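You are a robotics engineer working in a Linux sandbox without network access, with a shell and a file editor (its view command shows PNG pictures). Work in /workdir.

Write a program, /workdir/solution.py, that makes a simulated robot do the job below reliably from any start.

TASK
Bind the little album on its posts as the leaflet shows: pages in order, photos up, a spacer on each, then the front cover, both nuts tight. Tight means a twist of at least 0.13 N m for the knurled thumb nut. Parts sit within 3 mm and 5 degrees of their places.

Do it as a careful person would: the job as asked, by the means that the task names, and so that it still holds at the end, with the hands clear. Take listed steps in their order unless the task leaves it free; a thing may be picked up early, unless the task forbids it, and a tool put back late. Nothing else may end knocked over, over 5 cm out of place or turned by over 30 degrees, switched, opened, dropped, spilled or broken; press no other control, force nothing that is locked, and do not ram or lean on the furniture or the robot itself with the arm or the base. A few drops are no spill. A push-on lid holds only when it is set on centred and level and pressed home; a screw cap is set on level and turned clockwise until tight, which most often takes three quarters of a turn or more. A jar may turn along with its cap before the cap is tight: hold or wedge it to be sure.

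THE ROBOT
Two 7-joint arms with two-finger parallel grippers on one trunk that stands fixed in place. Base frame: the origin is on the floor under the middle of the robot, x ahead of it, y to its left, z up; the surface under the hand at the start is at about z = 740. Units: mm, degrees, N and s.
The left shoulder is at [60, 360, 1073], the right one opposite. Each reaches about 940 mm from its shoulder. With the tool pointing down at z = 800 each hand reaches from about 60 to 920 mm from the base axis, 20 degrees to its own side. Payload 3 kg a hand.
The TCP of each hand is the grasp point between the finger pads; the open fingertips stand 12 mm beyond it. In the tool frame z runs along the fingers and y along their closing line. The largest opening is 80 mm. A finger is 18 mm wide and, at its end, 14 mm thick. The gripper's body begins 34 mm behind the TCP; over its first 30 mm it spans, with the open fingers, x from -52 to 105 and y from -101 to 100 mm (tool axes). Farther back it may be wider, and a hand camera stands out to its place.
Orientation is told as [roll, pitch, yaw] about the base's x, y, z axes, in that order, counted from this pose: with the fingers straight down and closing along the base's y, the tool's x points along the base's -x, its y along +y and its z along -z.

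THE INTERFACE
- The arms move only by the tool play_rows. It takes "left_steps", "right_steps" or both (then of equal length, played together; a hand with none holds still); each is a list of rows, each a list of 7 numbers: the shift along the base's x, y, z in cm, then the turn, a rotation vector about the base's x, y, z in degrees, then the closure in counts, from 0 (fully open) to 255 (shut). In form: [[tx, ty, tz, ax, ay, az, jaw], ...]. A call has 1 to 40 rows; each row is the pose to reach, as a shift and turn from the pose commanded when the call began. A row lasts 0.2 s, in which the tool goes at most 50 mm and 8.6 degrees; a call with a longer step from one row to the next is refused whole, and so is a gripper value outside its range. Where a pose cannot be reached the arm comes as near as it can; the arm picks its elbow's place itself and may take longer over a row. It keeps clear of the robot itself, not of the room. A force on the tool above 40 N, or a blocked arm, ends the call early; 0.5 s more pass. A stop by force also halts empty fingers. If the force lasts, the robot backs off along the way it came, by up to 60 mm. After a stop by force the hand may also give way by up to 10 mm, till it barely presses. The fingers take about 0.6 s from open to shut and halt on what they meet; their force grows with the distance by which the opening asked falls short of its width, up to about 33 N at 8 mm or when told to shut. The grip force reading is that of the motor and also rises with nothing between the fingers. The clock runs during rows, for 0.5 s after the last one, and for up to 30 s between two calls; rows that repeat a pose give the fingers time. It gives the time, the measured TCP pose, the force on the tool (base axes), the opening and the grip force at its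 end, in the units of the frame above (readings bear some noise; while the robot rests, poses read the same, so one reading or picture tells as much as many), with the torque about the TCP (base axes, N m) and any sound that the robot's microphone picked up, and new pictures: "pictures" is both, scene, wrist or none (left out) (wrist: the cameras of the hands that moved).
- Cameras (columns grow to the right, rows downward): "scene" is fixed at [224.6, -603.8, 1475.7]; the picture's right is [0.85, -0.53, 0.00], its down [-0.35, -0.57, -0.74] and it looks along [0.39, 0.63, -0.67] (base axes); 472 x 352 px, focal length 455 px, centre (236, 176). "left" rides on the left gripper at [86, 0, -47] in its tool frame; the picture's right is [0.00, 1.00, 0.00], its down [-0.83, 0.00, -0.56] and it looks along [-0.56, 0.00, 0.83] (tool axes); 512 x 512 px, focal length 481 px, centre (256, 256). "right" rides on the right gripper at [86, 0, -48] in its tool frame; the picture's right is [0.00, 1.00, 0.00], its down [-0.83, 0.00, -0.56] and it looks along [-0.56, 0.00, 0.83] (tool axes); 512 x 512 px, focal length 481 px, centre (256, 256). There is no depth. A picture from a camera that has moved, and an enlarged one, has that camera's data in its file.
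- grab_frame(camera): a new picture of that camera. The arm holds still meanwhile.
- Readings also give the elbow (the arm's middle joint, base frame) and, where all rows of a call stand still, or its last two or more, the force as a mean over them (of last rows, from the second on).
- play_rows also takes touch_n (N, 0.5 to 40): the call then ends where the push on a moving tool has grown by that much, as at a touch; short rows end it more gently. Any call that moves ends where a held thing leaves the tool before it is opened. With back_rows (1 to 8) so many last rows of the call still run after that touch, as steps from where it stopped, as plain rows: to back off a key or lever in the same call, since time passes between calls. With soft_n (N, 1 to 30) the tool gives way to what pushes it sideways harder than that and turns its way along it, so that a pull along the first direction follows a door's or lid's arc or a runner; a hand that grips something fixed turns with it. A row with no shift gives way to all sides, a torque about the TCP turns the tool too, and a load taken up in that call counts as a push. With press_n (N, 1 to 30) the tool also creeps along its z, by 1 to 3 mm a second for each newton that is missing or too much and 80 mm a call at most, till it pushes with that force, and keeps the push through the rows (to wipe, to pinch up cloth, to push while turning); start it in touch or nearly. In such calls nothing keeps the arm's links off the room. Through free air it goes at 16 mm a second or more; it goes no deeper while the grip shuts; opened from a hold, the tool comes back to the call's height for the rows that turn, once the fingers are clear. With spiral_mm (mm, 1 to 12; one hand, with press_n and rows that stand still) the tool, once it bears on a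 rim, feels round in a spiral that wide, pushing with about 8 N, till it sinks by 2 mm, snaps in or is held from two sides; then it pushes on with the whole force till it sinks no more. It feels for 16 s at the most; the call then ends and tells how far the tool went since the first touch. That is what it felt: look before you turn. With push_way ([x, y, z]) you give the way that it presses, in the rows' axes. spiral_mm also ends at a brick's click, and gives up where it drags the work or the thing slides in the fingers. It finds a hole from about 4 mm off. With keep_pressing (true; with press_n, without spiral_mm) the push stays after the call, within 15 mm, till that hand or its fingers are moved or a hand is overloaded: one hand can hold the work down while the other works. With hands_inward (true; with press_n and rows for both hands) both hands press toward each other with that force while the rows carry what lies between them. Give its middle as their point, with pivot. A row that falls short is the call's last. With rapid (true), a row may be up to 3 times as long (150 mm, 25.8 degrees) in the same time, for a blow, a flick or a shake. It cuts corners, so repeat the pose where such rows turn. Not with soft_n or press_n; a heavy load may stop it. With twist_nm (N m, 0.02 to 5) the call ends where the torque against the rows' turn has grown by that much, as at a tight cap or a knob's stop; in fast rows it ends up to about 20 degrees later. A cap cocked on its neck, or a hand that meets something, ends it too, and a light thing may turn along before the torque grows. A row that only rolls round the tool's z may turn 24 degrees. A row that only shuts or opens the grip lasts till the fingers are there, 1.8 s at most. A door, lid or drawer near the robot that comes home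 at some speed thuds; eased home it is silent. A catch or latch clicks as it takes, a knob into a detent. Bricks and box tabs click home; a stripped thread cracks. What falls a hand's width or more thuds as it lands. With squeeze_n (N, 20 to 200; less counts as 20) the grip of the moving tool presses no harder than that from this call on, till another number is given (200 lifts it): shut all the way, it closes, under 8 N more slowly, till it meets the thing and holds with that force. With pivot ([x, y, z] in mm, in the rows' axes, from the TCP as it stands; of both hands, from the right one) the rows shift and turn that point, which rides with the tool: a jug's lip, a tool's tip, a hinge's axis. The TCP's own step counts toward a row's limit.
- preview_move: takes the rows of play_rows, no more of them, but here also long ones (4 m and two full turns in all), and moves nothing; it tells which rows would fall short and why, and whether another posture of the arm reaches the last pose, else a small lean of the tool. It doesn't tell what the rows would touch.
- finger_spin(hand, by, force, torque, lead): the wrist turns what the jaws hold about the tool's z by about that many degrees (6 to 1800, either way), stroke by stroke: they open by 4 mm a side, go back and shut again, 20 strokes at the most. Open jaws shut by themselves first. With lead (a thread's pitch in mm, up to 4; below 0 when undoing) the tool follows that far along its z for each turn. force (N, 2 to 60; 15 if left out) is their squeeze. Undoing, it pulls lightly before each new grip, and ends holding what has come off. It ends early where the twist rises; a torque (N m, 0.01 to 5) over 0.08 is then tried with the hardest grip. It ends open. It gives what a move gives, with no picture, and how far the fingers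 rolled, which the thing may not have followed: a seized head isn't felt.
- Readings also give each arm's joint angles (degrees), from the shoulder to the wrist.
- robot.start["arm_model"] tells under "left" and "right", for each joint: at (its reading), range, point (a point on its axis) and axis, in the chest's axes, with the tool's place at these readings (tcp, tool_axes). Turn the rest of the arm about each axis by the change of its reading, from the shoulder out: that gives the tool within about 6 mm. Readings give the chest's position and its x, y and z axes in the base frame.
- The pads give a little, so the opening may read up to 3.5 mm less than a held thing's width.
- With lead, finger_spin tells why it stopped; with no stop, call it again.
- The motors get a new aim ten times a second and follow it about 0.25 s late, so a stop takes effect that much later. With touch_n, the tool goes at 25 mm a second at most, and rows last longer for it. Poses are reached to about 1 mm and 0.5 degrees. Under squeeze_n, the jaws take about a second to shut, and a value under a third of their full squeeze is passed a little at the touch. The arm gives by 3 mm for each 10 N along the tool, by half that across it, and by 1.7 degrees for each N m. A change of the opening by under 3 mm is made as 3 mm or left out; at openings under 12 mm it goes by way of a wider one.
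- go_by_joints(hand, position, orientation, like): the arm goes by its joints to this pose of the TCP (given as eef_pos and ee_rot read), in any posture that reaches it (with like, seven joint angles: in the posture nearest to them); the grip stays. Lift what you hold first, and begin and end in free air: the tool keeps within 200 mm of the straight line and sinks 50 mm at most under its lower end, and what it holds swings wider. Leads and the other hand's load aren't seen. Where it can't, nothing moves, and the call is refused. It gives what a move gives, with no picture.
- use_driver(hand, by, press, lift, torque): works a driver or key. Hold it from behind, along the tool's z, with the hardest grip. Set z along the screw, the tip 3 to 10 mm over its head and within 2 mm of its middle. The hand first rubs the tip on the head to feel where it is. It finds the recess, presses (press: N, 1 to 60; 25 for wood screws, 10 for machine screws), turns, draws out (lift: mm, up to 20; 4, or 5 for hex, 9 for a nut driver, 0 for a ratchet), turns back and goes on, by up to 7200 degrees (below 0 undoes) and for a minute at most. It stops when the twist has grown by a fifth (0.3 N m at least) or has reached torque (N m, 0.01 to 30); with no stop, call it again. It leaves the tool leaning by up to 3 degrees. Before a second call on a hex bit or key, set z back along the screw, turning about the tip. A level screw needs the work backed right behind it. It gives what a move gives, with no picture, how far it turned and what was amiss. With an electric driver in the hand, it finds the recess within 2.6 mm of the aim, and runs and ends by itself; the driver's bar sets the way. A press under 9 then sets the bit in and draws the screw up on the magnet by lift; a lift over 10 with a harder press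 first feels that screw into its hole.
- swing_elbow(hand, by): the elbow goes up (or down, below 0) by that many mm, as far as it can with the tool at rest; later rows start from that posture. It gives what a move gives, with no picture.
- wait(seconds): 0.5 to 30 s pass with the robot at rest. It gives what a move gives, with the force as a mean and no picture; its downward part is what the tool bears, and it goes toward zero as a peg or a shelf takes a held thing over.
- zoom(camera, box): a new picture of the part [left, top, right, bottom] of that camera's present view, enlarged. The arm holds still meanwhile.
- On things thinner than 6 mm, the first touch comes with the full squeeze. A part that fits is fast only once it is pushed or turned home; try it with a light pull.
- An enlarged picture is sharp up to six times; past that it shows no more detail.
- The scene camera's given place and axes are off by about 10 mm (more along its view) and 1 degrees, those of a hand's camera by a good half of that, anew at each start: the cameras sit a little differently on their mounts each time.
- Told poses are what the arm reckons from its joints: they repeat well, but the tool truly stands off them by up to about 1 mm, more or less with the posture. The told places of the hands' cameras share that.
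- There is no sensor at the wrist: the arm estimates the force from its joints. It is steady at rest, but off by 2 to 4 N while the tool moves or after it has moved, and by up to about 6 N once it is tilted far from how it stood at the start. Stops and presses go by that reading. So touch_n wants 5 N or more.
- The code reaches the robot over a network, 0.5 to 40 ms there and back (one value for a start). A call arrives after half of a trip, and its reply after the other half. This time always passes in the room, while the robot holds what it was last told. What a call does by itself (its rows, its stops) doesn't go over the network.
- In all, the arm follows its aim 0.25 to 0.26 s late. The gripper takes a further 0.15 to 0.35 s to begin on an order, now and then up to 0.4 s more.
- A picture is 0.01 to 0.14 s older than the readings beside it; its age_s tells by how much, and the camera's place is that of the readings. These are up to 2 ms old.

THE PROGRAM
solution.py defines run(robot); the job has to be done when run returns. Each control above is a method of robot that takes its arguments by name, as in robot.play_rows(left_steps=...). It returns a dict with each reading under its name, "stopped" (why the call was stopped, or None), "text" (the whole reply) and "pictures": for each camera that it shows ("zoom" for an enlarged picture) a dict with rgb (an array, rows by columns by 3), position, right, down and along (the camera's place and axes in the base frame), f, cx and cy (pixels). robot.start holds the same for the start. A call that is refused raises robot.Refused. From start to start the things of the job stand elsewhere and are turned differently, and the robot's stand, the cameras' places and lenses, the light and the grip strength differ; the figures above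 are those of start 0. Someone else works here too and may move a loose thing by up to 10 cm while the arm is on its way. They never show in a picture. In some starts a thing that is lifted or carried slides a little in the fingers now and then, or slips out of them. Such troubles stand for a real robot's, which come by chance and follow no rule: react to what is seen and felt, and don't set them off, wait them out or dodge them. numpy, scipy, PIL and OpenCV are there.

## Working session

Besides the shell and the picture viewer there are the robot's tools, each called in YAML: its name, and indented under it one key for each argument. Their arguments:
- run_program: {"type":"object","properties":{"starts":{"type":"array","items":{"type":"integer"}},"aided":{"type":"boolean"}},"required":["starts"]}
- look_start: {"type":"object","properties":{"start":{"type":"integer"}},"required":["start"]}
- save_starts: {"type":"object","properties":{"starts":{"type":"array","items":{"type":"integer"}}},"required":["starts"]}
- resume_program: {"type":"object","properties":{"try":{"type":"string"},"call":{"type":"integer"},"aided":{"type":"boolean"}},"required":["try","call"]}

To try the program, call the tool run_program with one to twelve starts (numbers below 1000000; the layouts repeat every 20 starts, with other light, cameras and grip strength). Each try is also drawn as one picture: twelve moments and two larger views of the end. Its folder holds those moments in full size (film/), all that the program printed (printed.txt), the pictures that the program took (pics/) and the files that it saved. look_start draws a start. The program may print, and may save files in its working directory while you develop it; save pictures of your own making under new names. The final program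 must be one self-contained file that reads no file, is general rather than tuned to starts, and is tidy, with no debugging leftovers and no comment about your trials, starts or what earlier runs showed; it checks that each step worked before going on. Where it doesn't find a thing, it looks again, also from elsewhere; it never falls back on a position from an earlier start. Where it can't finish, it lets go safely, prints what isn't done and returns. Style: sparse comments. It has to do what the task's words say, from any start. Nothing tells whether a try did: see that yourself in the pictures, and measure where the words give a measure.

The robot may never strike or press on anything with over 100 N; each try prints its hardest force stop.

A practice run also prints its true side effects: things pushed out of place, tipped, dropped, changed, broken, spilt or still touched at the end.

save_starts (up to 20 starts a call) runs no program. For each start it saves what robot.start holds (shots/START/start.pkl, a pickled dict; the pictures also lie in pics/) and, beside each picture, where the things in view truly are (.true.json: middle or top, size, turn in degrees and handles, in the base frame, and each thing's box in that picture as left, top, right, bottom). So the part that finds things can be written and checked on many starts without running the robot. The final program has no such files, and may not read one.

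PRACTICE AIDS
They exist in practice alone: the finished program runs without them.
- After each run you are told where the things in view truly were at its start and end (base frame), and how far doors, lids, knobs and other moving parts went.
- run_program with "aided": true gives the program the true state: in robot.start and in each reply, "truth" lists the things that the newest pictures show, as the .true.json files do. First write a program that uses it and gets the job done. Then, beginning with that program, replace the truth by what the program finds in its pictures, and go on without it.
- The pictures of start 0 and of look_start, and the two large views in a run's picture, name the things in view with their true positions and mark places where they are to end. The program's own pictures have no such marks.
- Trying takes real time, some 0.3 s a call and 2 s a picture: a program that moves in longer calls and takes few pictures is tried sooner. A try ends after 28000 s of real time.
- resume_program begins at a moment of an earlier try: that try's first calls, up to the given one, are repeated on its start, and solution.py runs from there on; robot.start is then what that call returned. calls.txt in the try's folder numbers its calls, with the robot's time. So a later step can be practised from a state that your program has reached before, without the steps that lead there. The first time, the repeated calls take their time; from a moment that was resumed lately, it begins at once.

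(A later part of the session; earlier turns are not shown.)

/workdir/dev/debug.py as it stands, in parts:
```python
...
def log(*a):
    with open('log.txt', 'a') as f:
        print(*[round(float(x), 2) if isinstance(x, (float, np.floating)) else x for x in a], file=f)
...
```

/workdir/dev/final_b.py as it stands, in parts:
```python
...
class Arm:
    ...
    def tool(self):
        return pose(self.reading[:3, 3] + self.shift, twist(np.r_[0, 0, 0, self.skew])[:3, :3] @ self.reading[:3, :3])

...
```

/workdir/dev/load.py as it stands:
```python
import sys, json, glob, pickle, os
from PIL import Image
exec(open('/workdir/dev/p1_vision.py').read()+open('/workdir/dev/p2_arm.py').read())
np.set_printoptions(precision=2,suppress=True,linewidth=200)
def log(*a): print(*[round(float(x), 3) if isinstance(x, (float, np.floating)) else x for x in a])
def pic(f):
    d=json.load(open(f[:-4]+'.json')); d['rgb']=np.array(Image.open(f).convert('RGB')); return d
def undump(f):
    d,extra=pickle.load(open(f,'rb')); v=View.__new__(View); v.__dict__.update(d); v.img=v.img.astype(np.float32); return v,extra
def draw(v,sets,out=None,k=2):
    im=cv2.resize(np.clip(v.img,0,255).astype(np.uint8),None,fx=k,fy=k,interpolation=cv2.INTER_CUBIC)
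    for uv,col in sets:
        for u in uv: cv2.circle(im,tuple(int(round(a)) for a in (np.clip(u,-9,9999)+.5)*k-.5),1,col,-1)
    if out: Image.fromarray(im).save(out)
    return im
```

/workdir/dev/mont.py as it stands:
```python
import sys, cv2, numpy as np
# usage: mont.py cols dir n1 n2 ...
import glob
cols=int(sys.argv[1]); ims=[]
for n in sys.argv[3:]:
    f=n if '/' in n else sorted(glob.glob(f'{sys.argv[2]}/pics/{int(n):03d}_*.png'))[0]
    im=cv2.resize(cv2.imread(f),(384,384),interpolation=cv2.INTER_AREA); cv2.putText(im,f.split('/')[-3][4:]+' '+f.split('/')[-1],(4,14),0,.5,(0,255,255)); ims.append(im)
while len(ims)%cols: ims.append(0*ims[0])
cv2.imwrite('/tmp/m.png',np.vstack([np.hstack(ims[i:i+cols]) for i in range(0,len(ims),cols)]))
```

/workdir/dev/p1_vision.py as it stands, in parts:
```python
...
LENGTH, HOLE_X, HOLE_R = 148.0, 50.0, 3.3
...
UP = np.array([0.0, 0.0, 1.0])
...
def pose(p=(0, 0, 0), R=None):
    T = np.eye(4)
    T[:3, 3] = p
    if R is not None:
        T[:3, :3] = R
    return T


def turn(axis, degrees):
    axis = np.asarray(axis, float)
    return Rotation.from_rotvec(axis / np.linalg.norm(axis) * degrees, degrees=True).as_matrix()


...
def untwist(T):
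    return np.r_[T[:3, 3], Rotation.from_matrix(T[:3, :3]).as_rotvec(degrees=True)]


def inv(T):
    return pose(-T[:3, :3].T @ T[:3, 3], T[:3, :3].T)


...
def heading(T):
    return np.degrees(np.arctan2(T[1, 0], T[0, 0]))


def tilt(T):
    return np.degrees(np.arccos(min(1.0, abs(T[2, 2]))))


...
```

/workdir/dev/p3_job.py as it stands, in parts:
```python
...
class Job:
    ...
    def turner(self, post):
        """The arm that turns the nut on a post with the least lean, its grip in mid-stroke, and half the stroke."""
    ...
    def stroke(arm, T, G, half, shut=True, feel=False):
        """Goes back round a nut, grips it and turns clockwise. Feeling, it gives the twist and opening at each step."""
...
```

```bash
cd /workdir; python3 dev/mont.py 4 runs/036_start66 382 486 899 906 945 964 1294 1296 1298 1300 1305 1308; sed -n '1195,1233p' runs/036_start66/calls.txt | tr '\n' ';'
```

```text
1195 1580.0 s play_rows;1196 1580.7 s play_rows;1197 1581.5 s play_rows;1198 1582.2 s play_rows;1199 1582.9 s play_rows;1200 1583.7 s play_rows;1201 1584.4 s play_rows;1202 1585.2 s play_rows;1203 1586.0 s play_rows;1204 1586.7 s play_rows;1205 1589.1 s play_rows;1206 1591.5 s play_rows;1207 1594.5 s play_rows;1208 1595.7 s play_rows;1209 1596.4 s play_rows;1210 1597.1 s play_rows;1211 1597.9 s play_rows;1212 1598.6 s play_rows;1213 1599.4 s play_rows;1214 1600.1 s play_rows;1215 1600.8 s play_rows;1216 1601.6 s play_rows;1217 1602.3 s play_rows;1218 1603.1 s play_rows;1219 1603.8 s play_rows;1220 1604.5 s play_rows;1221 1605.3 s play_rows;1222 1606.0 s play_rows;1223 1606.8 s play_rows;1224 1607.5 s play_rows;1225 1608.2 s play_rows;1226 1609.0 s play_rows;1227 1609.7 s play_rows;1228 1610.5 s play_rows;1229 1611.2 s play_rows;1230 1613.0 s play_rows;1231 1614.7 s play_rows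;1232 1616.8 s play_rows;1233 1616.9 s grab_frame;
```

View /tmp/m.png

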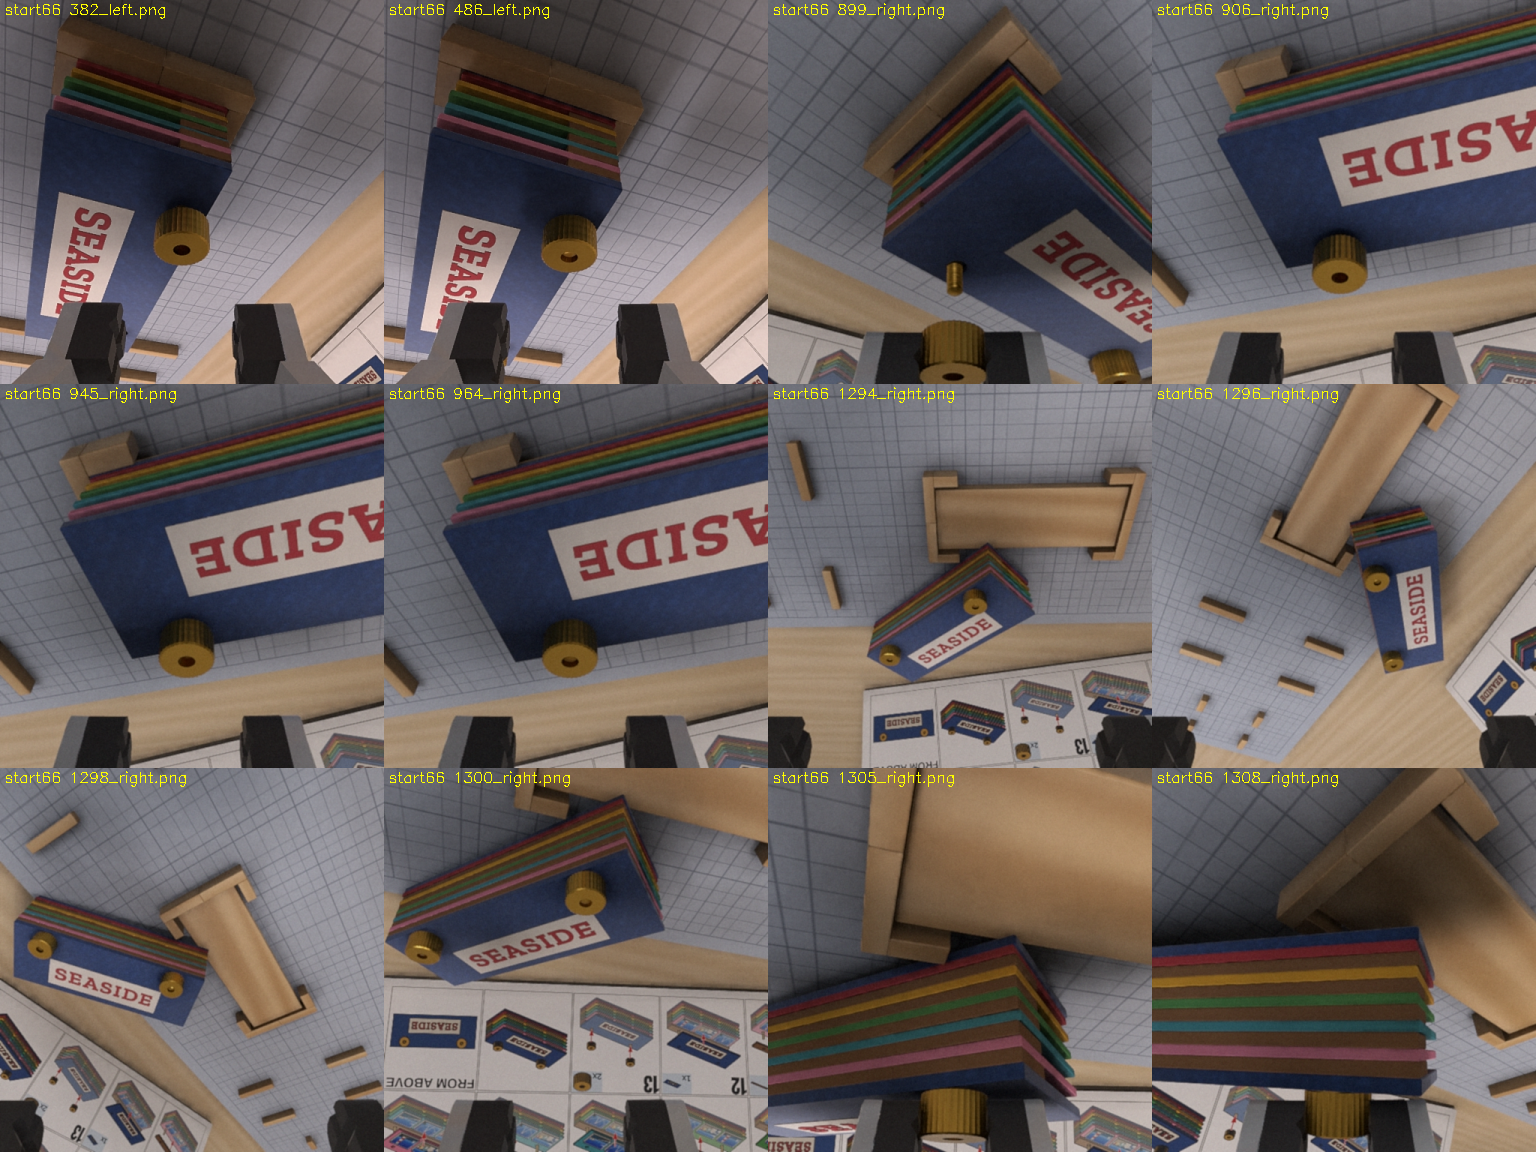

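```bash
cd /workdir; python3 - <<'E'
calls=[l.split() for l in open('runs/036_start66/calls.txt')]
import numpy as np
t=[float(c[1]) for c in calls]
def show(a,b):
    s='';run=0
    for i in range(a,b):
        d=t[i]-t[i-1]
        if d<0.9 and calls[i][3]=='play_rows': run+=1; continue
        if run: s+=f'({run}) '; run=0
        s+=f'{i+1}:{d:.1f}{"G" if calls[i][3]!="play_rows" else ""} '
    print(s)
show(438,835); print(); show(850,1233)
E
cat dev/mkhook.py; cat dev/build.sh; cat dev/offline.py | head -40
```

```text
439:0.0G 440:2.0 441:2.1 442:2.5 443:2.6 444:2.5 445:2.6 446:2.5 447:2.6 448:2.3 449:2.5 450:1.2 (18) 469:1.0 (2) 472:2.5 (22) 495:2.2 496:2.6 497:2.6 498:1.1 (21) 520:2.3 (22) 543:2.1 544:2.6 545:2.7 546:1.2 (6) 553:1.0 (1) 555:1.1 (12) 568:2.3 (22) 591:2.1 592:2.4 593:2.5 594:1.2 (21) 616:2.2 (22) 639:2.1 640:3.0 641:2.5 642:1.1 (21) 664:2.2 (22) 687:2.3 688:2.5 689:2.5 690:1.2 (1) 692:0.9 (7) 700:0.9 (11) 712:2.2 (16) 729:0.9 (5) 735:2.3 736:2.6 737:2.5 738:1.2 (1) 740:1.0 (19) 760:2.4 (22) 783:2.3 784:2.6 785:2.5 786:1.2 (2) 789:1.0 (18) 808:2.5 (22) 831:1.3 832:1.9 833:4.7 834:1.4G 835:3.7 

851:0.0G 852:2.0 853:1.9 854:2.3 855:2.4 856:2.3 857:2.2 858:2.3 859:2.6 860:2.4 861:2.3 862:2.4 863:2.3 864:2.2 865:2.3 866:2.4 867:2.3 868:2.3 869:2.2 870:3.3 871:2.3 872:2.4 873:2.1 874:3.1 875:2.7 876:2.4 877:2.1 878:2.4 879:2.3 880:2.4 881:2.1 882:2.3 883:2.2 884:2.5 885:2.3 886:2.1 887:1.2 888:1.1 889:0.0G 890:2.0 891:2.1 892:3.0 893:2.5 894:3.1 895:2.3 896:2.4 897:2.3 898:2.5 899:2.3 900:2.4 901:2.1 902:2.3 903:2.4 904:2.3 905:1.0 906:1.1 907:0.0G 908:2.0 909:2.0 910:2.3 911:2.4 912:2.3 913:2.1 914:2.4 915:2.5 916:2.4 917:1.9 918:1.2 (21) 940:2.0 (14) 955:1.0 (7) 963:1.7 964:2.3 965:2.0 966:1.1 (10) 977:1.0 (10) 988:1.7 (22) 1011:1.8 1012:2.3 1013:2.4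 1014:1.1 1015:1.0 (20) 1036:2.8 (6) 1043:0.9 (15) 1059:1.8 1060:2.3 1061:2.6 1062:1.1 (21) 1084:2.4 (22) 1107:1.7 1108:2.5 1109:2.9 1110:1.2 (3) 1114:1.0 (9) 1124:1.0 (7) 1132:2.3 (22) 1155:1.8 1156:2.4 1157:3.0 1158:1.2 (21) 1180:2.8 1181:2.3 1182:3.0 1183:1.2 (7) 1191:0.9 (13) 1205:2.4 1206:2.4 1207:3.0 1208:1.2 (21) 1230:1.8 1231:1.7 1232:2.1 1233:0.1G 
# usage: mkhook.py state.pkl body.py out.py : a hook that rebuilds the job from a state and runs body(job, robot)
import sys, base64, zlib
b=base64.b64encode(zlib.compress(open(sys.argv[1],'rb').read())).decode()
open(sys.argv[3],'w').write('''

def _load(robot):
    import base64, zlib, pickle
    d=pickle.loads(zlib.decompress(base64.b64decode(%r)))
    job=Job.__new__(Job); job.robot=robot
    def mk(c,x):
        o=c.__new__(c); o.__dict__.update(x); return o
    job.__dict__.update({k:v for k,v in d.items() if k[0]!='_'})
    job.parts=[mk(Part,x) for x in d['_parts']]; job.rests=[mk(Part,x) for x in d['_rests']]
    job.arms=[mk(Arm,x) for x in d['_arms']]; job.active=job.arms[d['_active']]
    job.target=job.parts[d['_target']] if d['_target'] is not None else None
    r=robot.wait(seconds=0.5)
    robot.start.setdefault('pictures',{})
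    for a in job.arms:
        a.robot=robot; a.take(r)
        robot.start[a.hand+'_joint angles']=[10*a.side*a.side,0,0,125,0,55,14]
    return job
def run(robot):
    job=_load(robot)
    try:
        body(job, robot)
    except Exception:
        log(__import__('traceback').format_exc())
''' % b + open(sys.argv[2]).read())
#!/bin/bash
cd /workdir
cat dev/p1_vision.py dev/debug.py dev/p2_arm.py dev/p3_job.py $1 > solution.py && python3 -m py_compile solution.py
exec(open('/workdir/dev/load.py').read()+open('/workdir/dev/p3_job.py').read())
import time
def dump(*a,**k): pass
def truth(j): pass
def load_job(f, robot=None):
    d=pickle.load(open(f,'rb'))
    job=Job.__new__(Job); job.robot=robot
    def mk(c,x):
        o=c.__new__(c); o.__dict__.update(x); return o
    job.__dict__.update({k:v for k,v in d.items() if k[0]!='_'})
    job.parts=[mk(Part,x) for x in d['_parts']]; job.rests=[mk(Part,x) for x in d['_rests']]
    job.arms=[mk(Arm,x) for x in d['_arms']]; job.active=job.arms[d['_active']]
    job.target=job.parts[d['_target']] if d['_target'] is not None else None
    return job
```

```bash
cd /workdir; ls runs/*/state_* | grep -E "start(6|26|46|2006|1006)/" | head; ls runs/035*/state_* | head -3; grep -h "strokes" runs/03[0-5]*/log.txt | awk '{print $2,$3}' | sort | uniq -c; for d in runs/0[23]*_start{26,2006,27,7,61,21,1}; do [ -f $d/log.txt ] && { echo $d; grep -h "strokes\|twist" $d/log.txt | cut -c1-110; }; done 2>/dev/null | tail -50
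```

```text
runs/024_start2006/state_1035.9.pkl
runs/024_start2006/state_1086.2.pkl
runs/024_start2006/state_1116.1.pkl
runs/024_start2006/state_1184.4.pkl
runs/024_start2006/state_1546.9.pkl
runs/024_start2006/state_1920.7.pkl
runs/024_start2006/state_1970.0.pkl
runs/024_start2006/state_476.0.pkl
runs/024_start2006/state_524.5.pkl
runs/024_start2006/state_564.3.pkl
runs/035_start43/state_689.4.pkl
runs/035_start43/state_780.0.pkl
runs/035_start52/state_411.6.pkl
      1 left 40
     12 left 75
     39 right 75
runs/021_start26
  strokes left 40 [-0.86  0.49 -0.16] [ 0.14 -0.08 -0.99]
  strokes right 45 [-0.86 -0.5  -0.05] [ 0.05  0.03 -1.  ]
  strokes left 40 [-0.86  0.49 -0.16] [ 0.14 -0.08 -0.99]
runs/024_start2006
runs/031_start2006
runs/032_start2006
  strokes left 40 [-0.86  0.49 -0.16] [ 0.14 -0.08 -0.99]
runs/035_start61
  strokes right 75 [-0.87 -0.5   0.  ] [ 0.  0. -1.]
  twist 0.3 0.02 11
  strokes right 75 [-0.87 -0.5   0.  ] [ 0.  0. -1.]
  twist 0.26 0.02 10
  strokes right 75 [-0.87 -0.5   0.  ] [ 0.  0. -1.]
  twist 0.32 0.02 6
runs/021_start21
  strokes right 60 [-0.87 -0.5   0.  ] [ 0.  0. -1.]
  strokes right 60 [-0.87 -0.5   0.  ] [ 0.  0. -1.]
  strokes right 60 [-0.87 -0.5   0.  ] [ 0.  0. -1.]
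```

```bash
cd /workdir; cat > /tmp/body.py <<'E'

def peek(job, tag):
    r = job.robot.grab_frame(camera='scene')
    qs = [q for q in r.get('truth', []) if 'back cover' in q['name'] or 'front cover' in q['name'] or 'nut' in q['name']]
    log('   PEEK', tag, *[(q['name'][:5], np.round(q.get('centre'), 1).tolist(), q.get('yaw'), q.get('tilt')) for q in qs])

def body(job, robot):
    arm = job.active = job.arms[0]
    job.height = 42.0
    job.stack = ['back'] + ['cover']
    log('album', arm.album[:3, 3], 'tool', arm.tool[:3, 3], arm.tool[:3, 0], arm.tool[:3, 2], arm.joints)
    arm, G, half = job.turner(HOLE_X)
    arm.aim = arm.tool
    X = arm.tool @ inv(pose(R=turn(UP, -half)) @ G)
    log('T', X[:3, 3], heading(X), tilt(X), half, tilt(G))
    T = pose(X[:3, 3]); arm.aim = T @ pose(R=turn(UP, -half)) @ G
    r = robot.grab_frame(camera='scene'); log(r['truth'][0])
    peek(job, 'start')
    play = arm.play
    def spy(path, **o):
        stop = play(path, **o)
        e = untwist(inv(arm.aim) @ arm.tool)
        if len(path) > 1 or spy.n % 4 == 0:
            log('       at', round(heading(inv(T) @ arm.aim @ inv(G))), 'err', arm.aim[:3, :3] @ e[:3], 'F', arm.force, 'M', np.array(arm.reply[arm.hand + '_torque']), arm.width, arm.reply[arm.hand + '_grip_force'])
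        spy.n += 1
        return stop
    spy.n = 0
    arm.play = spy
    for k in range(8):
        for _ in range(1 if k else 4):
            job.stroke(arm, T, G, half)
            peek(job, 'stroke')
        job.stroke(arm, T, G, 30, feel=True)
        peek(job, 'feel')
        if k < 1:
            job.stroke(arm, T, G, 30, shut=False, feel=True)
E
python3 dev/mkhook.py runs/024_start2006/state_1970.0.pkl /tmp/body.py /tmp/hook.py; bash dev/build.sh /tmp/hook.py; python3 - <<'E'
import pickle
d=pickle.load(open('/workdir/runs/024_start2006/state_1970.0.pkl','rb')); print(d['height'],d['stack'],[a['album'] is not None for a in d['_arms']], [a['hand'] for a in d['_arms']])
E
grep -n "def thickness_of" -A3 dev/p1_vision.py
```

```text
42.0 ['back', 'red', 'spacer', 'yellow', 'spacer', 'green', 'spacer', 'teal', 'spacer', 'pink', 'spacer', 'cover', 'nut'] [True, True] ['right', 'left']
35:def thickness_of(kind):
36-    return {'spacer': 4.0, 'nut': NUT_H, 'cover': 3.5, 'back': 3.5}.get(kind.split()[0], 3.0)
37-
38-
```

resume_program:
  try: "036_start66"
  call: 908
  aided: true

```text
start 66: the program ran to its end; ended at 1540 s after 251 calls; force stops 0; side effects: pa nut1 is still touched; picture: runs/037_start66/film.png
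truly, at the start (base frame, mm): red album page middle [745.0, -230.0, 767.0], turned -90.0 degrees; spacer strip middle [805.0, 305.0, 766.0], turned 0.0 degrees; yellow album page middle [635.0, 190.0, 767.0], turned -90.0 degrees; spacer strip middle [805.0, 360.0, 766.0], turned 0.0 degrees; green album page middle [855.0, 190.0, 767.0], turned -90.0 degrees; spacer strip middle [805.0, -345.0, 766.0], turned 0.0 degrees; teal album page middle [635.0, -230.0, 767.0], turned -90.0 degrees; spacer strip middle [805.0, -400.0, 766.0], turned 0.0 degrees; pink album page middle [745.0, 190.0, 767.0], turned -90.0 degrees; spacer strip middle [615.0, -20.0, 766.0], turned -90.0 degrees; front cover middle [855.0, -230.0, 766.0], turned -90.0 degrees; knurled thumb nut middle [680.0, 15.0, 759.0], turned -90.0 degrees; knurled thumb nut middle [680.0, -55.0, 759.0], turned -90.0 degrees; red twine middle [862.0, 462.0, 745.0]; grey project board middle [745.0, -20.0, 755.0], turned -90.0 degrees; back cover middle [785.0, -20.0, 792.0], turned -90.0 degrees
truly, at the end (base frame, mm): red album page middle [787.0, -20.0, 778.0], turned -90.0 degrees; spacer strip middle [809.0, -21.0, 798.0], turned -90.0 degrees; yellow album page middle [787.0, -20.0, 785.0], turned -90.0 degrees; spacer strip middle [809.0, -21.0, 805.0], turned -90.0 degrees; green album page middle [788.0, -20.0, 792.0], turned -90.0 degrees; teal album page middle [789.0, -21.0, 799.0], turned -91.0 degrees; pink album page middle [789.0, -21.0, 806.0], turned -90.0 degrees; front cover middle [790.0, -21.0, 811.0], turned -90.0 degrees; knurled thumb nut middle [811.0, -72.0, 815.0], turned 130.0 degrees; back cover middle [789.0, -21.0, 797.0], turned -90.0 degrees; grey project board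 middle [745.0, -20.0, 755.0], turned -90.0 degrees; album leaflet middle [1079.0, 27.0, 873.0], turned -80.0 degrees
```

```bash
cd /workdir; cut -c1-230 runs/037_start66/log.txt | sed 's/  */ /g' | head -120
```

```text
album [784.8 -20.21 766.17] tool [803.07 -70.56 823.59] [-0.96 0.26 -0.06] [ 0.05 -0.02 -1. ] [ 17.6 65.8 7.9 51.7 -10.6 60.4 40.9]
T [803.64 -70.73 808.1 ] -0.16 0.28 45 3.0
{'name': 'red album page', 'centre': [785.0, -19.0, 773.0], 'size': [148.0, 58.0, 7.0], 'yaw': -90.0, 'tilt': 0, 'foot_top_z': [770.0, 777.0]}
 PEEK start ('front', [784.0, -19.0, 807.0], -90.0, 0) ('knurl', [805.0, -70.0, 814.0], -82.0, 0) ('back ', [785.0, -20.0, 792.0], -90.0, 0)
 at 45 err [ 0.66 -0.22 -0.4 ] F [ 1.5 -0.9 1.4] M [0.1 0.35 0.16] 27.2 0.1
 at -45 err [ 0.53 0.14 -0.3 ] F [0.9 1.5 1. ] M [-0.13 0.2 0.14] 16.7 24.2
 stroke 45 16.7 [0.9 1.5 1. ] 24.2 1317.7
 PEEK stroke ('front', [784.0, -19.0, 807.0], -90.0, 0) ('knurl', [805.0, -70.0, 814.0], -139.0, 0) ('back ', [785.0, -20.0, 792.0], -90.0, 0)
 at 45 err [0.26 0.28 0.2 ] F [0.7 1.7 1.7] M [-0.32 0.21 0.1 ] 27.7 0.1
 at -45 err [ 0.53 0.24 -0.1 ] F [ 0.9 1.8 -0.2] M [-0.45 0.23 0.02] 16.9 24.1
 stroke 45 16.9 [ 0.9 1.8 -0.2] 24.1 1322.6
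 PEEK stroke ('front', [784.0, -19.0, 807.0], -90.0, 0) ('knurl', [804.0, -70.0, 814.0], -139.0, 0) ('back ', [785.0, -20.0, 792.0], -90.0, 0)
 at 45 err [ 1.06 -0.52 0.5 ] F [0.8 1.4 0.1] M [-0.2 0.26 0.09] 27.7 0.0
 at -45 err [0.43 0.44 0.1 ] F [1. 0.5 2.2] M [-0.12 0.2 0.04] 16.9 23.9
 stroke 45 16.9 [1. 0.5 2.2] 23.9 1327.1
 PEEK stroke ('front', [784.0, -19.0, 807.0], -90.0, 0) ('knurl', [805.0, -70.0, 814.0], -139.0, 0) ('back ', [785.0, -20.0, 792.0], -90.0, 0)
 at 45 err [ 0.66 -0.02 -0.4 ] F [-0.4 0. 0. ] M [-0.05 0.12 0.21] 27.9 0.0
 at -45 err [ 0.63 0.34 -0.3 ] F [3. 0.5 2. ] M [-0.04 0.26 0.05] 16.9 24.8
 stroke 45 16.9 [3. 0.5 2. ] 24.8 1332.0
 PEEK stroke ('front', [784.0, -19.0, 807.0], -91.0, 0) ('knurl', [804.0, -70.0, 814.0], -139.0, 0) ('back ', [785.0, -19.0, 792.0], -90.0, 0)
 at 30 err [ 0.59 -0.18 -0. ] F [-0.5 0.5 0.6] M [-0.11 0.11 0.15] 27.9 0.0
 at 21 err [ 0.15 -0.12 0.1 ] F [-0.7 1.5 2.3] M [-0.22 0.02 0.3 ] 16.9 23.8
 at 10 err [ 0.33 0.21 -0. ] F [-1.1 1.2 1.8] M [-0.11 0.07 0.19] 17.3 23.8
 at -1 err [ 0.19 0.12 -0. ] F [1.2 1. 1.4] M [-0.18 0.28 0.01] 16.7 24.2
 at -13 err [ 0.13 0.12 -0. ] F [1.1 2.3 1.7] M [-0.12 0.27 0.27] 16.1 24.0
 at -24 err [0.45 0.12 0.1 ] F [-1.3 1.8 1.4] M [-0.2 0.06 0.22] 16.7 24.5
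 stroke 30 17.1 [1.5 0.6 0.2] 24.1 1351.0 [0.21 0.28 0.37 0.3 0.32 0.2 0.24 0.19 0.25 0.11 0.05 0.01 0.15 0.07 0.12 0.27 0.35 0.34 0.21 0.22 0.2 0.25] [16.3 16.5 16.7 16.9 16.9 17.1 17.3 17.3 17.3 17.1 16.9 16.7 16.5 16.3 16
 PEEK feel ('front', [784.0, -19.0, 807.0], -91.0, 0) ('knurl', [805.0, -70.0, 814.0], -141.0, 0) ('back ', [785.0, -20.0, 792.0], -90.0, 0)
 at 30 err [0.09 0.02 0.3 ] F [0.7 0.6 2.7] M [-0.08 0.31 0.03] 28.1 0.1
 at 30 err [-0.01 0.02 -0. ] F [1. 0.1 2. ] M [-0.01 0.35 0.02] 28.1 0.1
 at 19 err [ 0.27 -0.14 -0.3 ] F [0.7 0. 1.9] M [-0.02 0.12 0.1 ] 28.1 0.0
 at 7 err [ 0.64 -0.31 -0. ] F [0.6 1.2 0.8] M [-0.22 0.18 0.15] 28.1 0.0
 at -4 err [ 0.9 -0.1 0.1] F [0.5 0.2 0.1] M [-0.08 0.16 0.11] 28.1 0.0
 at -16 err [ 0.93 -1. -0.3 ] F [0. 2.2 0.8] M [-0.33 0.09 0.07] 28.1 0.1
 at -27 err [ 1.25 -0.4 -0. ] F [2.1 0.6 1.8] M [-0.09 0.26 0.11] 28.1 0.1
 stroke 30 28.1 [1.1 1.6 0.8] 0.0 1369.3 [0.02 0.06 0.14 0.14 0.1 0.12 0.2 0.19 0.15 0.14 0.12 0.05 0.11 0.06 0.05 0.07 0.07 0.11 0.01 0.04 0.11 0.04] [28.1 28.1 28.1 28.1 28.1 28.1 28.1 28.1 28.1 28.1 28.1 28.1 28.1 28.1 28.
 at 45 err [ 1.26 -1.52 -0.3 ] F [0.5 0.9 1.1] M [-0.19 0.13 0.08] 28.1 0.1
 at -45 err [0.33 0.54 0.1 ] F [1. 4.3 0.9] M [-0.18 0.27 0.02] 16.9 24.2
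 stroke 45 16.9 [1. 4.3 0.9] 24.2 1373.5
 PEEK stroke ('front', [786.0, -20.0, 807.0], -90.0, 1) ('knurl', [806.0, -70.0, 814.0], -141.0, 1) ('back ', [786.0, -20.0, 793.0], -90.0, 1)
 at 30 err [ 1.09 -0.68 -0.1 ] F [1.6 1. 0.2] M [-0.18 0.31 0.22] 27.9 0.1
 at 21 err [ 0.45 -0.52 0.2 ] F [0.3 1.4 1.9] M [-0.15 0.26 0.3 ] 16.7 24.2
 at 10 err [ 0.63 -0.49 0.2 ] F [-3.5 1.5 3. ] M [-0.17 0.2 0.26] 17.3 24.3
 at -1 err [ 0.39 -0.48 0.2 ] F [0.1 1.1 0.4] M [-0.04 0.29 0.13] 16.9 24.1
 at -13 err [ 0.93 -0.18 0.2 ] F [-0.2 2.7 1.4] M [-0.13 0.1 0.19] 16.1 23.7
 at -24 err [ 0.65 -0.18 -0. ] F [0.1 4. 0.8] M [-0.05 0.13 0.14] 16.7 24.0
 stroke 30 17.1 [-0.5 3.9 0. ] 23.5 1392.4 [0.23 0.35 0.35 0.3 0.24 0.25 0.23 0.26 0.31 0.17 0.11 0.13 0.15 0.1 0.07 0.19 0.31 0.36 0.3 0.14 0.2 0.25] [16.1 16.3 16.5 16.7 16.9 17.1 17.3 17.3 17.3 17.3 17.1 16.9 16.7 16.5
 PEEK feel ('front', [786.0, -19.0, 807.0], -90.0, 2) ('knurl', [807.0, -70.0, 814.0], -143.0, 2) ('back ', [786.0, -20.0, 793.0], -90.0, 2)
 at 45 err [ 1.06 -1.22 -0.2 ] F [0.7 1.1 0.2] M [-0.18 0.13 0.02] 27.9 0.1
 at -45 err [ 1.23 -0.06 0.1 ] F [ 1.5 3.9 -0.3] M [0.04 0.23 0.11] 17.1 23.7
 stroke 45 17.1 [ 1.5 3.9 -0.3] 23.7 1396.9
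 PEEK stroke ('front', [785.0, -20.0, 807.0], -90.0, 0) ('knurl', [806.0, -70.0, 814.0], -143.0, 0) ('back ', [785.0, -20.0, 792.0], -90.0, 0)
 at 30 err [ 1.09 -1.38 -0.1 ] F [1.3 0.8 0.8] M [-0.04 0.23 0.17] 27.9 0.2
 at 24 err [ 0.53 -1. -0.1 ] F [ 0.3 -0.6 1.3] M [0.08 0.14 0.35] 16.3 24.1
 at 13 err [ 0.71 -0.97 -0.1 ] F [-0.5 2.4 0.9] M [-0.15 0.15 0.22] 17.1 23.7
 at 1 err [ 0.37 -0.96 -0.2 ] F [-2.1 3.6 1.2] M [-0.06 0.21 0.17] 17.3 23.9
 at -10 err [ 0.72 -0.75 -0.1 ] F [-0.4 5. 0.5] M [-0.25 0.18 0.14] 16.5 24.6
 at -21 err [ 0.64 -0.45 -0. ] F [-2. 3.7 0.9] M [-0.17 0.16 0.32] 16.3 24.3
 stroke 30 16.9 [0.2 5.4 1.4] 23.8 1416.1 [ 0.23 0.29 0.35 0.3 0.33 0.25 0.22 0.18 0.15 0.27 0.17 0.14 -0.03 0.1 0.14 0.1 0.18 0.3 0.32 0.33 0.24 0.22] [16.1 16.1 16.3 16.5 16.7 16.9 17.1 17.3 17.3 17.3 
 PEEK feel ('front', [787.0, -20.0, 808.0], -90.0, 4) ('knurl', [808.0, -70.0, 814.0], -145.0, 4) ('back ', [787.0, -20.0, 794.0], -90.0, 4)
 at 45 err [ 1.56 -2.12 -0. ] F [0.3 0.3 0.6] M [-0.19 0.19 0.15] 27.9 0.0
 at -45 err [ 1.23 -0.06 -0. ] F [-0.1 2.8 1.1] M [0.03 0.18 0.06] 17.3 24.1
 stroke 45 17.3 [-0.1 2.8 1.1] 24.1 1421.0
 PEEK stroke ('front', [786.0, -20.0, 808.0], -90.0, 2) ('knurl', [807.0, -71.0, 814.0], -145.0, 2) ('back ', [786.0, -20.0, 794.0], -90.0, 2)
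 at 30 err [ 1.29 -1.98 0.4 ] F [1.1 2.4 0.9] M [-0.32 0.17 0.08] 28.1 0.1
 at 27 err [ 0.91 -1.69 0.2 ] F [-1.4 0.6 1.6] M [0.07 0.22 0.27] 16.1 23.8
 at 16 err [ 1.09 -1.55 0.1 ] F [-3.9 2.1 0.6] M [-0.07 0.17 0.32] 16.9 23.6
 at 4 err [ 0.76 -1.53 -0.1 ] F [-0.2 2.2 1.8] M [0.03 0.34 0.18] 17.3 23.9
 at -7 err [ 1.01 -1.13 -0.1 ] F [-2.3 4.6 0.8] M [-0.01 0.27 0.05] 16.9 23.6
 at -19 err [ 0.94 -0.73 0.3 ] F [-0.8 3.9 1.6] M [-0.05 0.26 0.22] 16.1 24.4
 at -30 err [ 1.25 -0.83 0.7 ] F [-0.4 5.6 0.2] M [-0.12 0.13 0.07] 16.5 23.7
 stroke 30 16.5 [-0.4 5.6 0.2] 23.7 1440.3 [0.01 0.27 0.34 0.34 0.37 0.32 0.23 0.29 0.27 0.18 0.08 0.09 0.09 0.05 0.17 0.11 0.15 0.22 0.19 0.26 0.25 0.07] [16.1 16.1 16.3 16.5 16.7 16.9 17.1 17.3 17.3 17.3 17.3 17.3 16.9 16.9
 PEEK feel ('front', [788.0, -20.0, 810.0], -90.0, 5) ('knurl', [809.0, -71.0, 815.0], -150.0, 5) ('back ', [788.0, -20.0, 795.0], -90.0, 5)
 at 45 err [ 1.26 -1.92 0.8 ] F [0. 1.1 1. ] M [-0.14 0.05 0.11] 27.6 0.0
 at -45 err [ 1.03 -0.16 -0. ] F [ 0.5 5.7 -0.1] M [-0.3 0.24 0.23] 17.3 24.0
 stroke 45 17.3 [ 0.5 5.7 -0.1] 24.0 1445.9
 PEEK stroke ('front', [786.0, -20.0, 808.0], -90.0, 2) ('knurl', [807.0, -70.0, 814.0], -151.0, 2) ('back ', [786.0, -20.0, 794.0], -90.0, 2)
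 at 30 err [ 1.69 -2.08 0.3 ] F [-0.2 1.3 0.7] M [-0.19 0.02 0.05] 28.1 0.0
 at 30 err [ 1.49 -1.88 0.3 ] F [-1. 3.4 1. ] M [-0.29 0.02 0.07] 16.7 23.9
 at 19 err [ 1.07 -2.04 0.2 ] F [-1.9 0.5 2. ] M [0.08 0.32 0.26] 16.3 23.7
 at 7 err [ 0.44 -1.91 0.2 ] F [-0.8 2. 0.3] M [0.07 0.18 0.18] 17.1 23.7
 at -4 err [ 1. -1.7 0.2] F [-1.5 3.1 0.7] M [0.01 0.35 0.25] 17.3 24.7
 at -16 err [ 1.23 -1. 0.1 ] F [ 1.2 6.8 -0.8] M [-0.07 0.2 0.17] 16.5 23.8
 at -27 err [ 0.75 -0.8 0.4 ] F [-0.6 5.4 2.5] M [-0.2 0.23 0.28] 16.1 23.5
 stroke 30 16.1 [0.7 5.9 2.5] 24.3 1465.0 [0.07 0.04 0.09 0.12 0.26 0.33 0.29 0.26 0.18 0.28 0.28 0.34 0.25 0.21 0.03 0.16 0.17 0.19 0.06 0.07 0.28 0.06] [16.7 16.3 16.1 16.1 16.3 16.5 16.7 16.9 17.1 17.3 17.3 17.3 17.3 17.3 16
 PEEK feel ('front', [788.0, -20.0, 810.0], -90.0, 5) ('knurl', [809.0, -71.0, 815.0], -155.0, 5) ('back ', [788.0, -20.0, 795.0], -90.0, 5)
 at 45 err [ 1.46 -3.02 0.2 ] F [-0.6 1.8 1.2] M [-0.16 0.04 0.12] 28.1 0.1
 at -45 err [ 1.43 -0.56 0.7 ] F [0.5 5.3 0.7] M [-0.02 0.15 0.25] 17.3 24.2
 stroke 45 17.3 [0.5 5.3 0.7] 24.2 1470.4
 PEEK stroke ('front', [787.0, -21.0, 809.0], -90.0, 3) ('knurl', [808.0, -71.0, 815.0], -156.0, 3) ('back ', [787.0, -21.0, 795.0], -90.0, 3)
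 at 30 err [ 1.39 -2.88 0.1 ] F [-0.5 1. 0.3] M [-0.06 0.11 0.07] 28.1 0.0
 at 21 err [ 0.95 -2.32 -0. ] F [-3.2 2.2 0.8] M [ 0. 0.19 -0.13] 16.3 24.3
 at 10 err [ 1.33 -2.49 0.1 ] F [-3.2 2.8 1.8] M [-0.03 0.21 0.3 ] 16.5 23.5
 at -1 err [ 1.39 -2.08 0.2 ] F [-2.5 3.3 1.6] M [-0.2 0.23 0.21] 17.3 24.3
 at -13 err [ 1.43 -1.68 -0. ] F [-1.4 3.7 -0.1] M [-0.04 0.05 0.15] 17.3 24.0
 at -24 err [ 1.45 -1.68 0.4 ] F [0.4 5.7 1.3] M [0.11 0.11 0.24] 17.3 23.7
 stroke 30 17.3 [-0.1 6.3 1.9] 23.7 1489.8 [-0.01 -0.03 -0.06 -0.13 0.07 0.14 0.25 0.3 0.25 0.16 0.16 0.21 0.18 0.18 0.25 0.15 0.05 0.17 0.17 0.24 0.09 0.11] [16.9 16.7 16.5 16.3 16.1 16.1 16.3 16.5 16.7 16
 PEEK feel ('front', [789.0, -21.0, 811.0], -90.0, 6) ('knurl', [810.0, -71.0, 815.0], -180.0, 6) ('back ', [788.0, -21.0, 796.0], -90.0, 6)
 at 45 err [ 1.36 -3.42 -0.7 ] F [ 1.4 -0.6 0.2] M [-0.09 0.29 0.13] 28.1 0.2
 at -45 err [ 2.23 -1.36 0.5 ] F [-0.4 5.1 1.8] M [-0.08 0.11 0.1 ] 16.5 23.9
 stroke 45 16.5 [-0.4 5.1 1.8] 23.9 1495.0
 PEEK stroke ('front', [788.0, -21.0, 811.0], -90.0, 4) ('knurl', [808.0, -72.0, 815.0], -180.0, 4) ('back ', [787.0, -21.0, 796.0], -90.0, 4)
 at 30 err [ 1.39 -3.68 -0.7 ] F [0.4 1.6 1.8] M [-0.27 0.16 0.05] 28.3 0.0
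 at 24 err [ 1.13 -2.5 0.3 ] F [-1.6 3.1 3.8] M [-0.14 0.19 0.23] 17.1 24.2
 at 13 err [ 1.11 -2.67 0.3 ] F [-1.7 4.3 2.8] M [-0.11 0.42 0.2 ] 17.3 23.9
 at 1 err [ 1.07 -2.16 0.2 ] F [-1.8 2.3 2.5] M [ 0.05 0.43 -0.02] 16.7 24.2
 at -10 err [ 1.62 -1.55 0.1 ] F [-2.1 5.6 1.2] M [-0.02 0.16 0. ] 16.1 24.3
 at -21 err [ 1.64 -1.55 0.5 ] F [-1.4 5.5 2. ] M [-0.1 0.24 0.21] 16.1 23.7
 stroke 30 16.1 [0.2 6.2 2.2] 23.2 1514.8 [ 0.05 0.19 0.23 0.13 0.13 0.18 0.2 0.21 0.14 0.11 -0.02 0.1 0.03 0.18 0. 0.09 0.06 0.12 0.21 0.29 0.27 0.13] [16.7 16.9 17.1 17.3 17.3 17.3 17.3 17.3 17.1 16.9 
 PEEK feel ('front', [789.0, -20.0, 810.0], -90.0, 5) ('knurl', [810.0, -71.0, 814.0], 157.0, 5) ('back ', [788.0, -21.0, 796.0], -90.0, 5)
 at 45 err [ 2.06 -3.72 0.8 ] F [-0.4 0.7 1.4] M [-0.06 0.03 0.09] 28.1 0.0
 at -45 err [ 1.53 -0.46 0.6 ] F [-0.9 6.1 1.8] M [-0.25 0.28 0.21] 17.1 24.4
 stroke 45 17.1 [-0.9 6.1 1.8] 24.4 1520.0
 PEEK stroke ('front', [788.0, -21.0, 810.0], -90.0, 5) ('knurl', [809.0, -71.0, 815.0], 157.0, 5) ('back ', [788.0, -21.0, 796.0], -90.0, 5)
 at 30 err [ 2.09 -4.18 -0.1 ] F [-0.5 0.8 2.2] M [-0.04 0.12 0.1 ] 28.1 0.0
 at 27 err [ 1.31 -2.99 -0.3 ] F [-3.1 2.1 2.1] M [0.04 0.17 0.02] 16.9 24.1
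 at 16 err [ 0.69 -3.35 -0.4 ] F [-4.1 0.9 1.7] M [0.22 0.3 0.22] 16.1 23.9
 at 4 err [ 0.76 -2.93 -0.4 ] F [-1.9 3.8 0.6] M [-0.06 0.19 0.37] 16.9 24.0
 at -7 err [ 1.01 -2.33 -0.3 ] F [-1.6 5.3 1.9] M [-0.11 0.19 0.2 ] 17.3 23.7
 at -19 err [ 1.74 -2.03 -0.2 ] F [-1.3 5. 1.9] M [-0.07 0.12 0.07] 17.3 23.4
```

```bash
cd /workdir; cat > /tmp/common.py <<'E'

def peek(job, tag):
    r = job.robot.grab_frame(camera='scene')
    qs = [q for q in r.get('truth', []) if 'back cover' in q['name'] or 'nut' in q['name']]
    log('   PEEK', tag, *[(q['name'][:5], np.round(q.get('centre'), 1).tolist(), q.get('yaw'), q.get('tilt')) for q in qs])

def setup(job):
    arm = job.active = job.arms[0]
    arm, G, half = job.turner(HOLE_X)
    arm.aim = arm.tool
    X = arm.tool @ inv(pose(R=turn(UP, -half)) @ G)
    T = pose(X[:3, 3]); arm.aim = T @ pose(R=turn(UP, -half)) @ G
    return arm, T, G, half
E
cat /tmp/common.py > /tmp/body.py; cat >> /tmp/body.py <<'E'

def body(job, robot):
    arm, T, G, half = setup(job)
    play = arm.play
    def spy(path, **o):
        stop = play(path, **o)
        e = untwist(inv(arm.aim) @ arm.tool)
        if len(path) > 1 or spy.n % 5 == 0:
            log('       at', round(heading(inv(T) @ arm.aim @ inv(G))), 'err', arm.aim[:3, :3] @ e[:3], arm.aim[:3, :3] @ e[3:], arm.joints)
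        txt = arm.reply['text']
        if spy.n < 2 or 'reach' in txt or 'short' in txt: log('TEXT', txt[:300].replace('\n', ' | ') if spy.n >= 2 else txt)
        spy.n += 1
        return stop
    spy.n = 0
    arm.play = spy
    for k in range(4):
        job.stroke(arm, T, G, half, shut=False)
    for k in range(3):
        job.stroke(arm, T, G, 30, shut=False, feel=True)
    job.stroke(arm, T, G, half, shut=False)
E
python3 dev/mkhook.py runs/024_start2006/state_1970.0.pkl /tmp/body.py /tmp/hook.py; bash dev/build.sh /tmp/hook.py
```

```text
(no output)
```

resume_program:
  try: "036_start66"
  call: 908
  aided: true

```text
start 66: the program ran to its end; ended at 1387 s after 80 calls; force stops 0; side effects: none; picture: runs/038_start66/film.png
truly, at the start (base frame, mm): red album page middle [745.0, -230.0, 767.0], turned -90.0 degrees; spacer strip middle [805.0, 305.0, 766.0], turned 0.0 degrees; yellow album page middle [635.0, 190.0, 767.0], turned -90.0 degrees; spacer strip middle [805.0, 360.0, 766.0], turned 0.0 degrees; green album page middle [855.0, 190.0, 767.0], turned -90.0 degrees; spacer strip middle [805.0, -345.0, 766.0], turned 0.0 degrees; teal album page middle [635.0, -230.0, 767.0], turned -90.0 degrees; spacer strip middle [805.0, -400.0, 766.0], turned 0.0 degrees; pink album page middle [745.0, 190.0, 767.0], turned -90.0 degrees; spacer strip middle [615.0, -20.0, 766.0], turned -90.0 degrees; front cover middle [855.0, -230.0, 766.0], turned -90.0 degrees; knurled thumb nut middle [680.0, 15.0, 759.0], turned -90.0 degrees; knurled thumb nut middle [680.0, -55.0, 759.0], turned -90.0 degrees; red twine middle [862.0, 462.0, 745.0]; grey project board middle [745.0, -20.0, 755.0], turned -90.0 degrees; back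 cover middle [785.0, -20.0, 792.0], turned -90.0 degrees
truly, at the end (base frame, mm): red album page middle [785.0, -19.0, 773.0], turned -90.0 degrees; yellow album page middle [785.0, -19.0, 780.0], turned -90.0 degrees; green album page middle [784.0, -19.0, 787.0], turned -90.0 degrees; teal album page middle [785.0, -20.0, 794.0], turned -91.0 degrees; pink album page middle [784.0, -19.0, 801.0], turned -90.0 degrees; front cover middle [784.0, -19.0, 807.0], turned -90.0 degrees; knurled thumb nut middle [805.0, -70.0, 814.0], turned -82.0 degrees; back cover middle [785.0, -20.0, 792.0], turned -90.0 degrees; grey project board middle [745.0, -19.0, 755.0], turned -90.0 degrees; album leaflet middle [1079.0, 27.0, 873.0], turned -80.0 degrees
```

```bash
cd /workdir; d=$(ls -d runs/* | tail -1); grep -v "  stroke" $d/log.txt | cut -c1-330 | sed 's/  */ /g' | head -90
```

```text
 at 45 err [0.46 0.18 0.6 ] [ 0.15 -0.01 0.04] [ 9.9 68.9 22.3 48.7 -20.2 63.6 -48. ]
TEXT t: 1315.1
left_eef_pos: [429.7, 470.0, 1060.0]
left_ee_rot: [-0.1, 0.1, -0.3]
left_ft_force: [1.7, -0.3, -0.6]
left_torque: [-0.01, 0.09, 0.0]
left_width: 27.9
left_grip_force: 0.0
left_joint angles: [-19.7, -27.9, 3.0, 148.4, 1.7, 59.6, -18.3]
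left_elbow: [-9.0, 330.9, 1390.9]
right_eef_pos: [804.5, -70.7, 824.1]
right_ee_rot: [0.0, -3.2, 75.0]
right_ft_force: [1.9, -0.8, 1.7]
right_torque: [0.08, 0.33, 0.14]
right_width: 27.2
right_grip_force: 0.1
right_joint angles: [9.9, 68.9, 22.3, 48.7, -20.2, 63.6, -48.0]
right_elbow: [371.8, -274.2, 1116.1]
right joints allow a turn about the tool's z of: [180.0, -170.0]
chest position: [-0.2, -0.2, 1073.1]
chest axes: [[1.0, 0.0, 0.0001], [0.0, 1.0, 0.0001], [-0.0001, -0.0001, 1.0]]
 at -45 err [0.83 0.34 0.7 ] [ 0.09 -0.21 -0.65] [18.5 65.8 6.2 51.3 -8.5 60.5 40.6]
TEXT t: 1317.1
left_eef_pos: [429.7, 470.2, 1060.0]
left_ee_rot: [-0.1, 0.1, -0.3]
left_ft_force: [1.9, -0.1, -0.9]
left_torque: [0.04, 0.11, 0.09]
left_width: 27.9
left_grip_force: 0.0
left_joint angles: [-19.8, -27.9, 3.0, 148.4, 1.7, 59.6, -18.2]
left_elbow: [-9.0, 330.9, 1390.9]
right_eef_pos: [804.5, -69.9, 824.2]
right_ee_rot: [0.2, -3.2, -15.7]
right_ft_force: [2.0, 0.1, 2.5]
right_torque: [-0.07, 0.27, 0.05]
right_width: 27.2
right_grip_force: 0.1
right_joint angles: [18.5, 65.8, 6.2, 51.3, -8.5, 60.5, 40.6]
right_elbow: [363.1, -250.1, 1127.2]
right joints allow a turn about the tool's z of: [80.0, -260.0]
chest position: [-0.1, -0.1, 1073.1]
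chest axes: [[1.0, 0.0, 0.0], [0.0, 1.0, 0.0], [0.0, 0.0, 1.0]]
 at 45 err [ 0.96 0.38 -0.2 ] [-0.1 -0.16 0.13] [ 10.8 68.7 20.6 48.6 -18.9 63.4 -48.4]
 at -45 err [0.43 0.44 0.1 ] [-0.1 -0.16 -0.36] [18.1 66. 7. 51.1 -9.6 60.8 40.7]
 at 45 err [ 0.86 -0.42 0.3 ] [ 0.19 -0.23 -0.07] [ 10.1 68.5 21.5 49.3 -19.5 63. -48. ]
 at -45 err [ 0.53 0.24 -0.3 ] [ 0.22 -0.14 -0.44] [ 17.3 66.1 8.4 51.1 -10.6 60.7 41. ]
 at 45 err [0.36 0.28 0.5 ] [-0.1 -0.16 0.03] [ 9.9 68.7 22.4 49.1 -20.6 63.4 -47.7]
 at -45 err [ 0.73 0.44 -0.4 ] [ 0.22 -0.14 -0.34] [18.2 66. 6.6 51.3 -8.7 60.5 40.3]
 at 30 err [ 0.39 0.22 -0. ] [-0.06 -0.19 0.13] [ 11.4 67.4 18.7 50.8 -17.5 61.6 -33.5]
 at 27 err [ 0.41 0.01 -0.1 ] [-0.02 -0.1 -0.4 ] [ 11.7 67.2 18.1 51. -17. 61.4 -30.2]
 at 13 err [ 0.31 0.53 -0. ] [-0.05 -0.1 -0.02] [ 12.9 66.4 15.7 51.9 -15.2 60.4 -16.5]
 at -1 err [ 0.49 -0.08 -0.3 ] [-0.13 -0.01 -0.33] [ 12.8 66.3 16.2 52.3 -16.6 60.2 -1.1]
 at -16 err [ 0.53 -0.3 -0.3 ] [-0.14 0.01 -0.05] [ 14.2 66. 13.6 52.3 -14.8 60.1 12.5]
 at -30 err [ 0.65 0.07 -0.3 ] [-0.15 0.04 -0.16] [ 15.8 66.1 11. 51.6 -12.8 60.5 26.4]
 at 30 err [ 0.89 -0.48 0.1 ] [-0.1 -0.05 0.14] [ 10.6 67.9 20.5 50.1 -19.3 62.3 -33. ]
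 at 21 err [ 0.65 -0.32 -0.3 ] [-0.11 -0.04 -0.09] [ 11.3 67.3 19. 51. -18.2 61.4 -24.3]
 at 7 err [ 0.74 0.29 -0.2 ] [-0.05 0.04 -0.1 ] [ 12.6 66.7 16.5 51.7 -16.4 60.6 -10.3]
 at -7 err [ 0.91 -0.63 -0.6 ] [-0.05 0.04 -0.41] [ 14. 66.1 13.9 52.1 -14.5 60.2 3.9]
 at -21 err [ 1.04 -1.35 -0.7 ] [-0.05 0.04 -0.13] [ 15.4 65.9 11.3 52. -12.6 60.1 17.5]
 at 30 err [ 0.89 -0.18 0.6 ] [ 0.26 -0.03 0.25] [ 11. 67.5 19.5 50.6 -18. 61.8 -33.5]
 at 30 err [ 0.99 -0.68 0.2 ] [ 0.26 -0.03 -0.15] [ 11. 67.5 19.5 50.6 -17.9 61.8 -33.2]
 at 16 err [ 0.89 -1.05 -0. ] [ 0.24 -0.1 -0.16] [ 12.1 66.6 17. 51.9 -16.1 60.5 -19.2]
 at 1 err [ 0.97 -1.46 -0. ] [ 0.19 -0.17 -0.18] [ 13.4 65.9 14.4 52.7 -14.3 59.7 -5.2]
 at -13 err [ 1.23 -1.48 -0.4 ] [ 0.11 -0.13 -0.49] [ 15. 65.6 11.6 52.7 -12.4 59.4 9.1]
 at -27 err [ 1.25 -1.4 -0.1 ] [ 0.17 -0.25 -0.3 ] [ 16.6 65.5 9. 52.4 -10.5 59.5 22.7]
 at 45 err [ 1.16 -1.32 -0.2 ] [-0. -0.18 -0.07] [ 9.5 68.9 23. 48.9 -21.3 63.5 -47.5]
 at -45 err [ 1.53 -0.66 0.3 ] [ 0.19 -0.23 -0.44] [17.9 66.1 7.1 51.1 -9.4 60.6 40.6]
```

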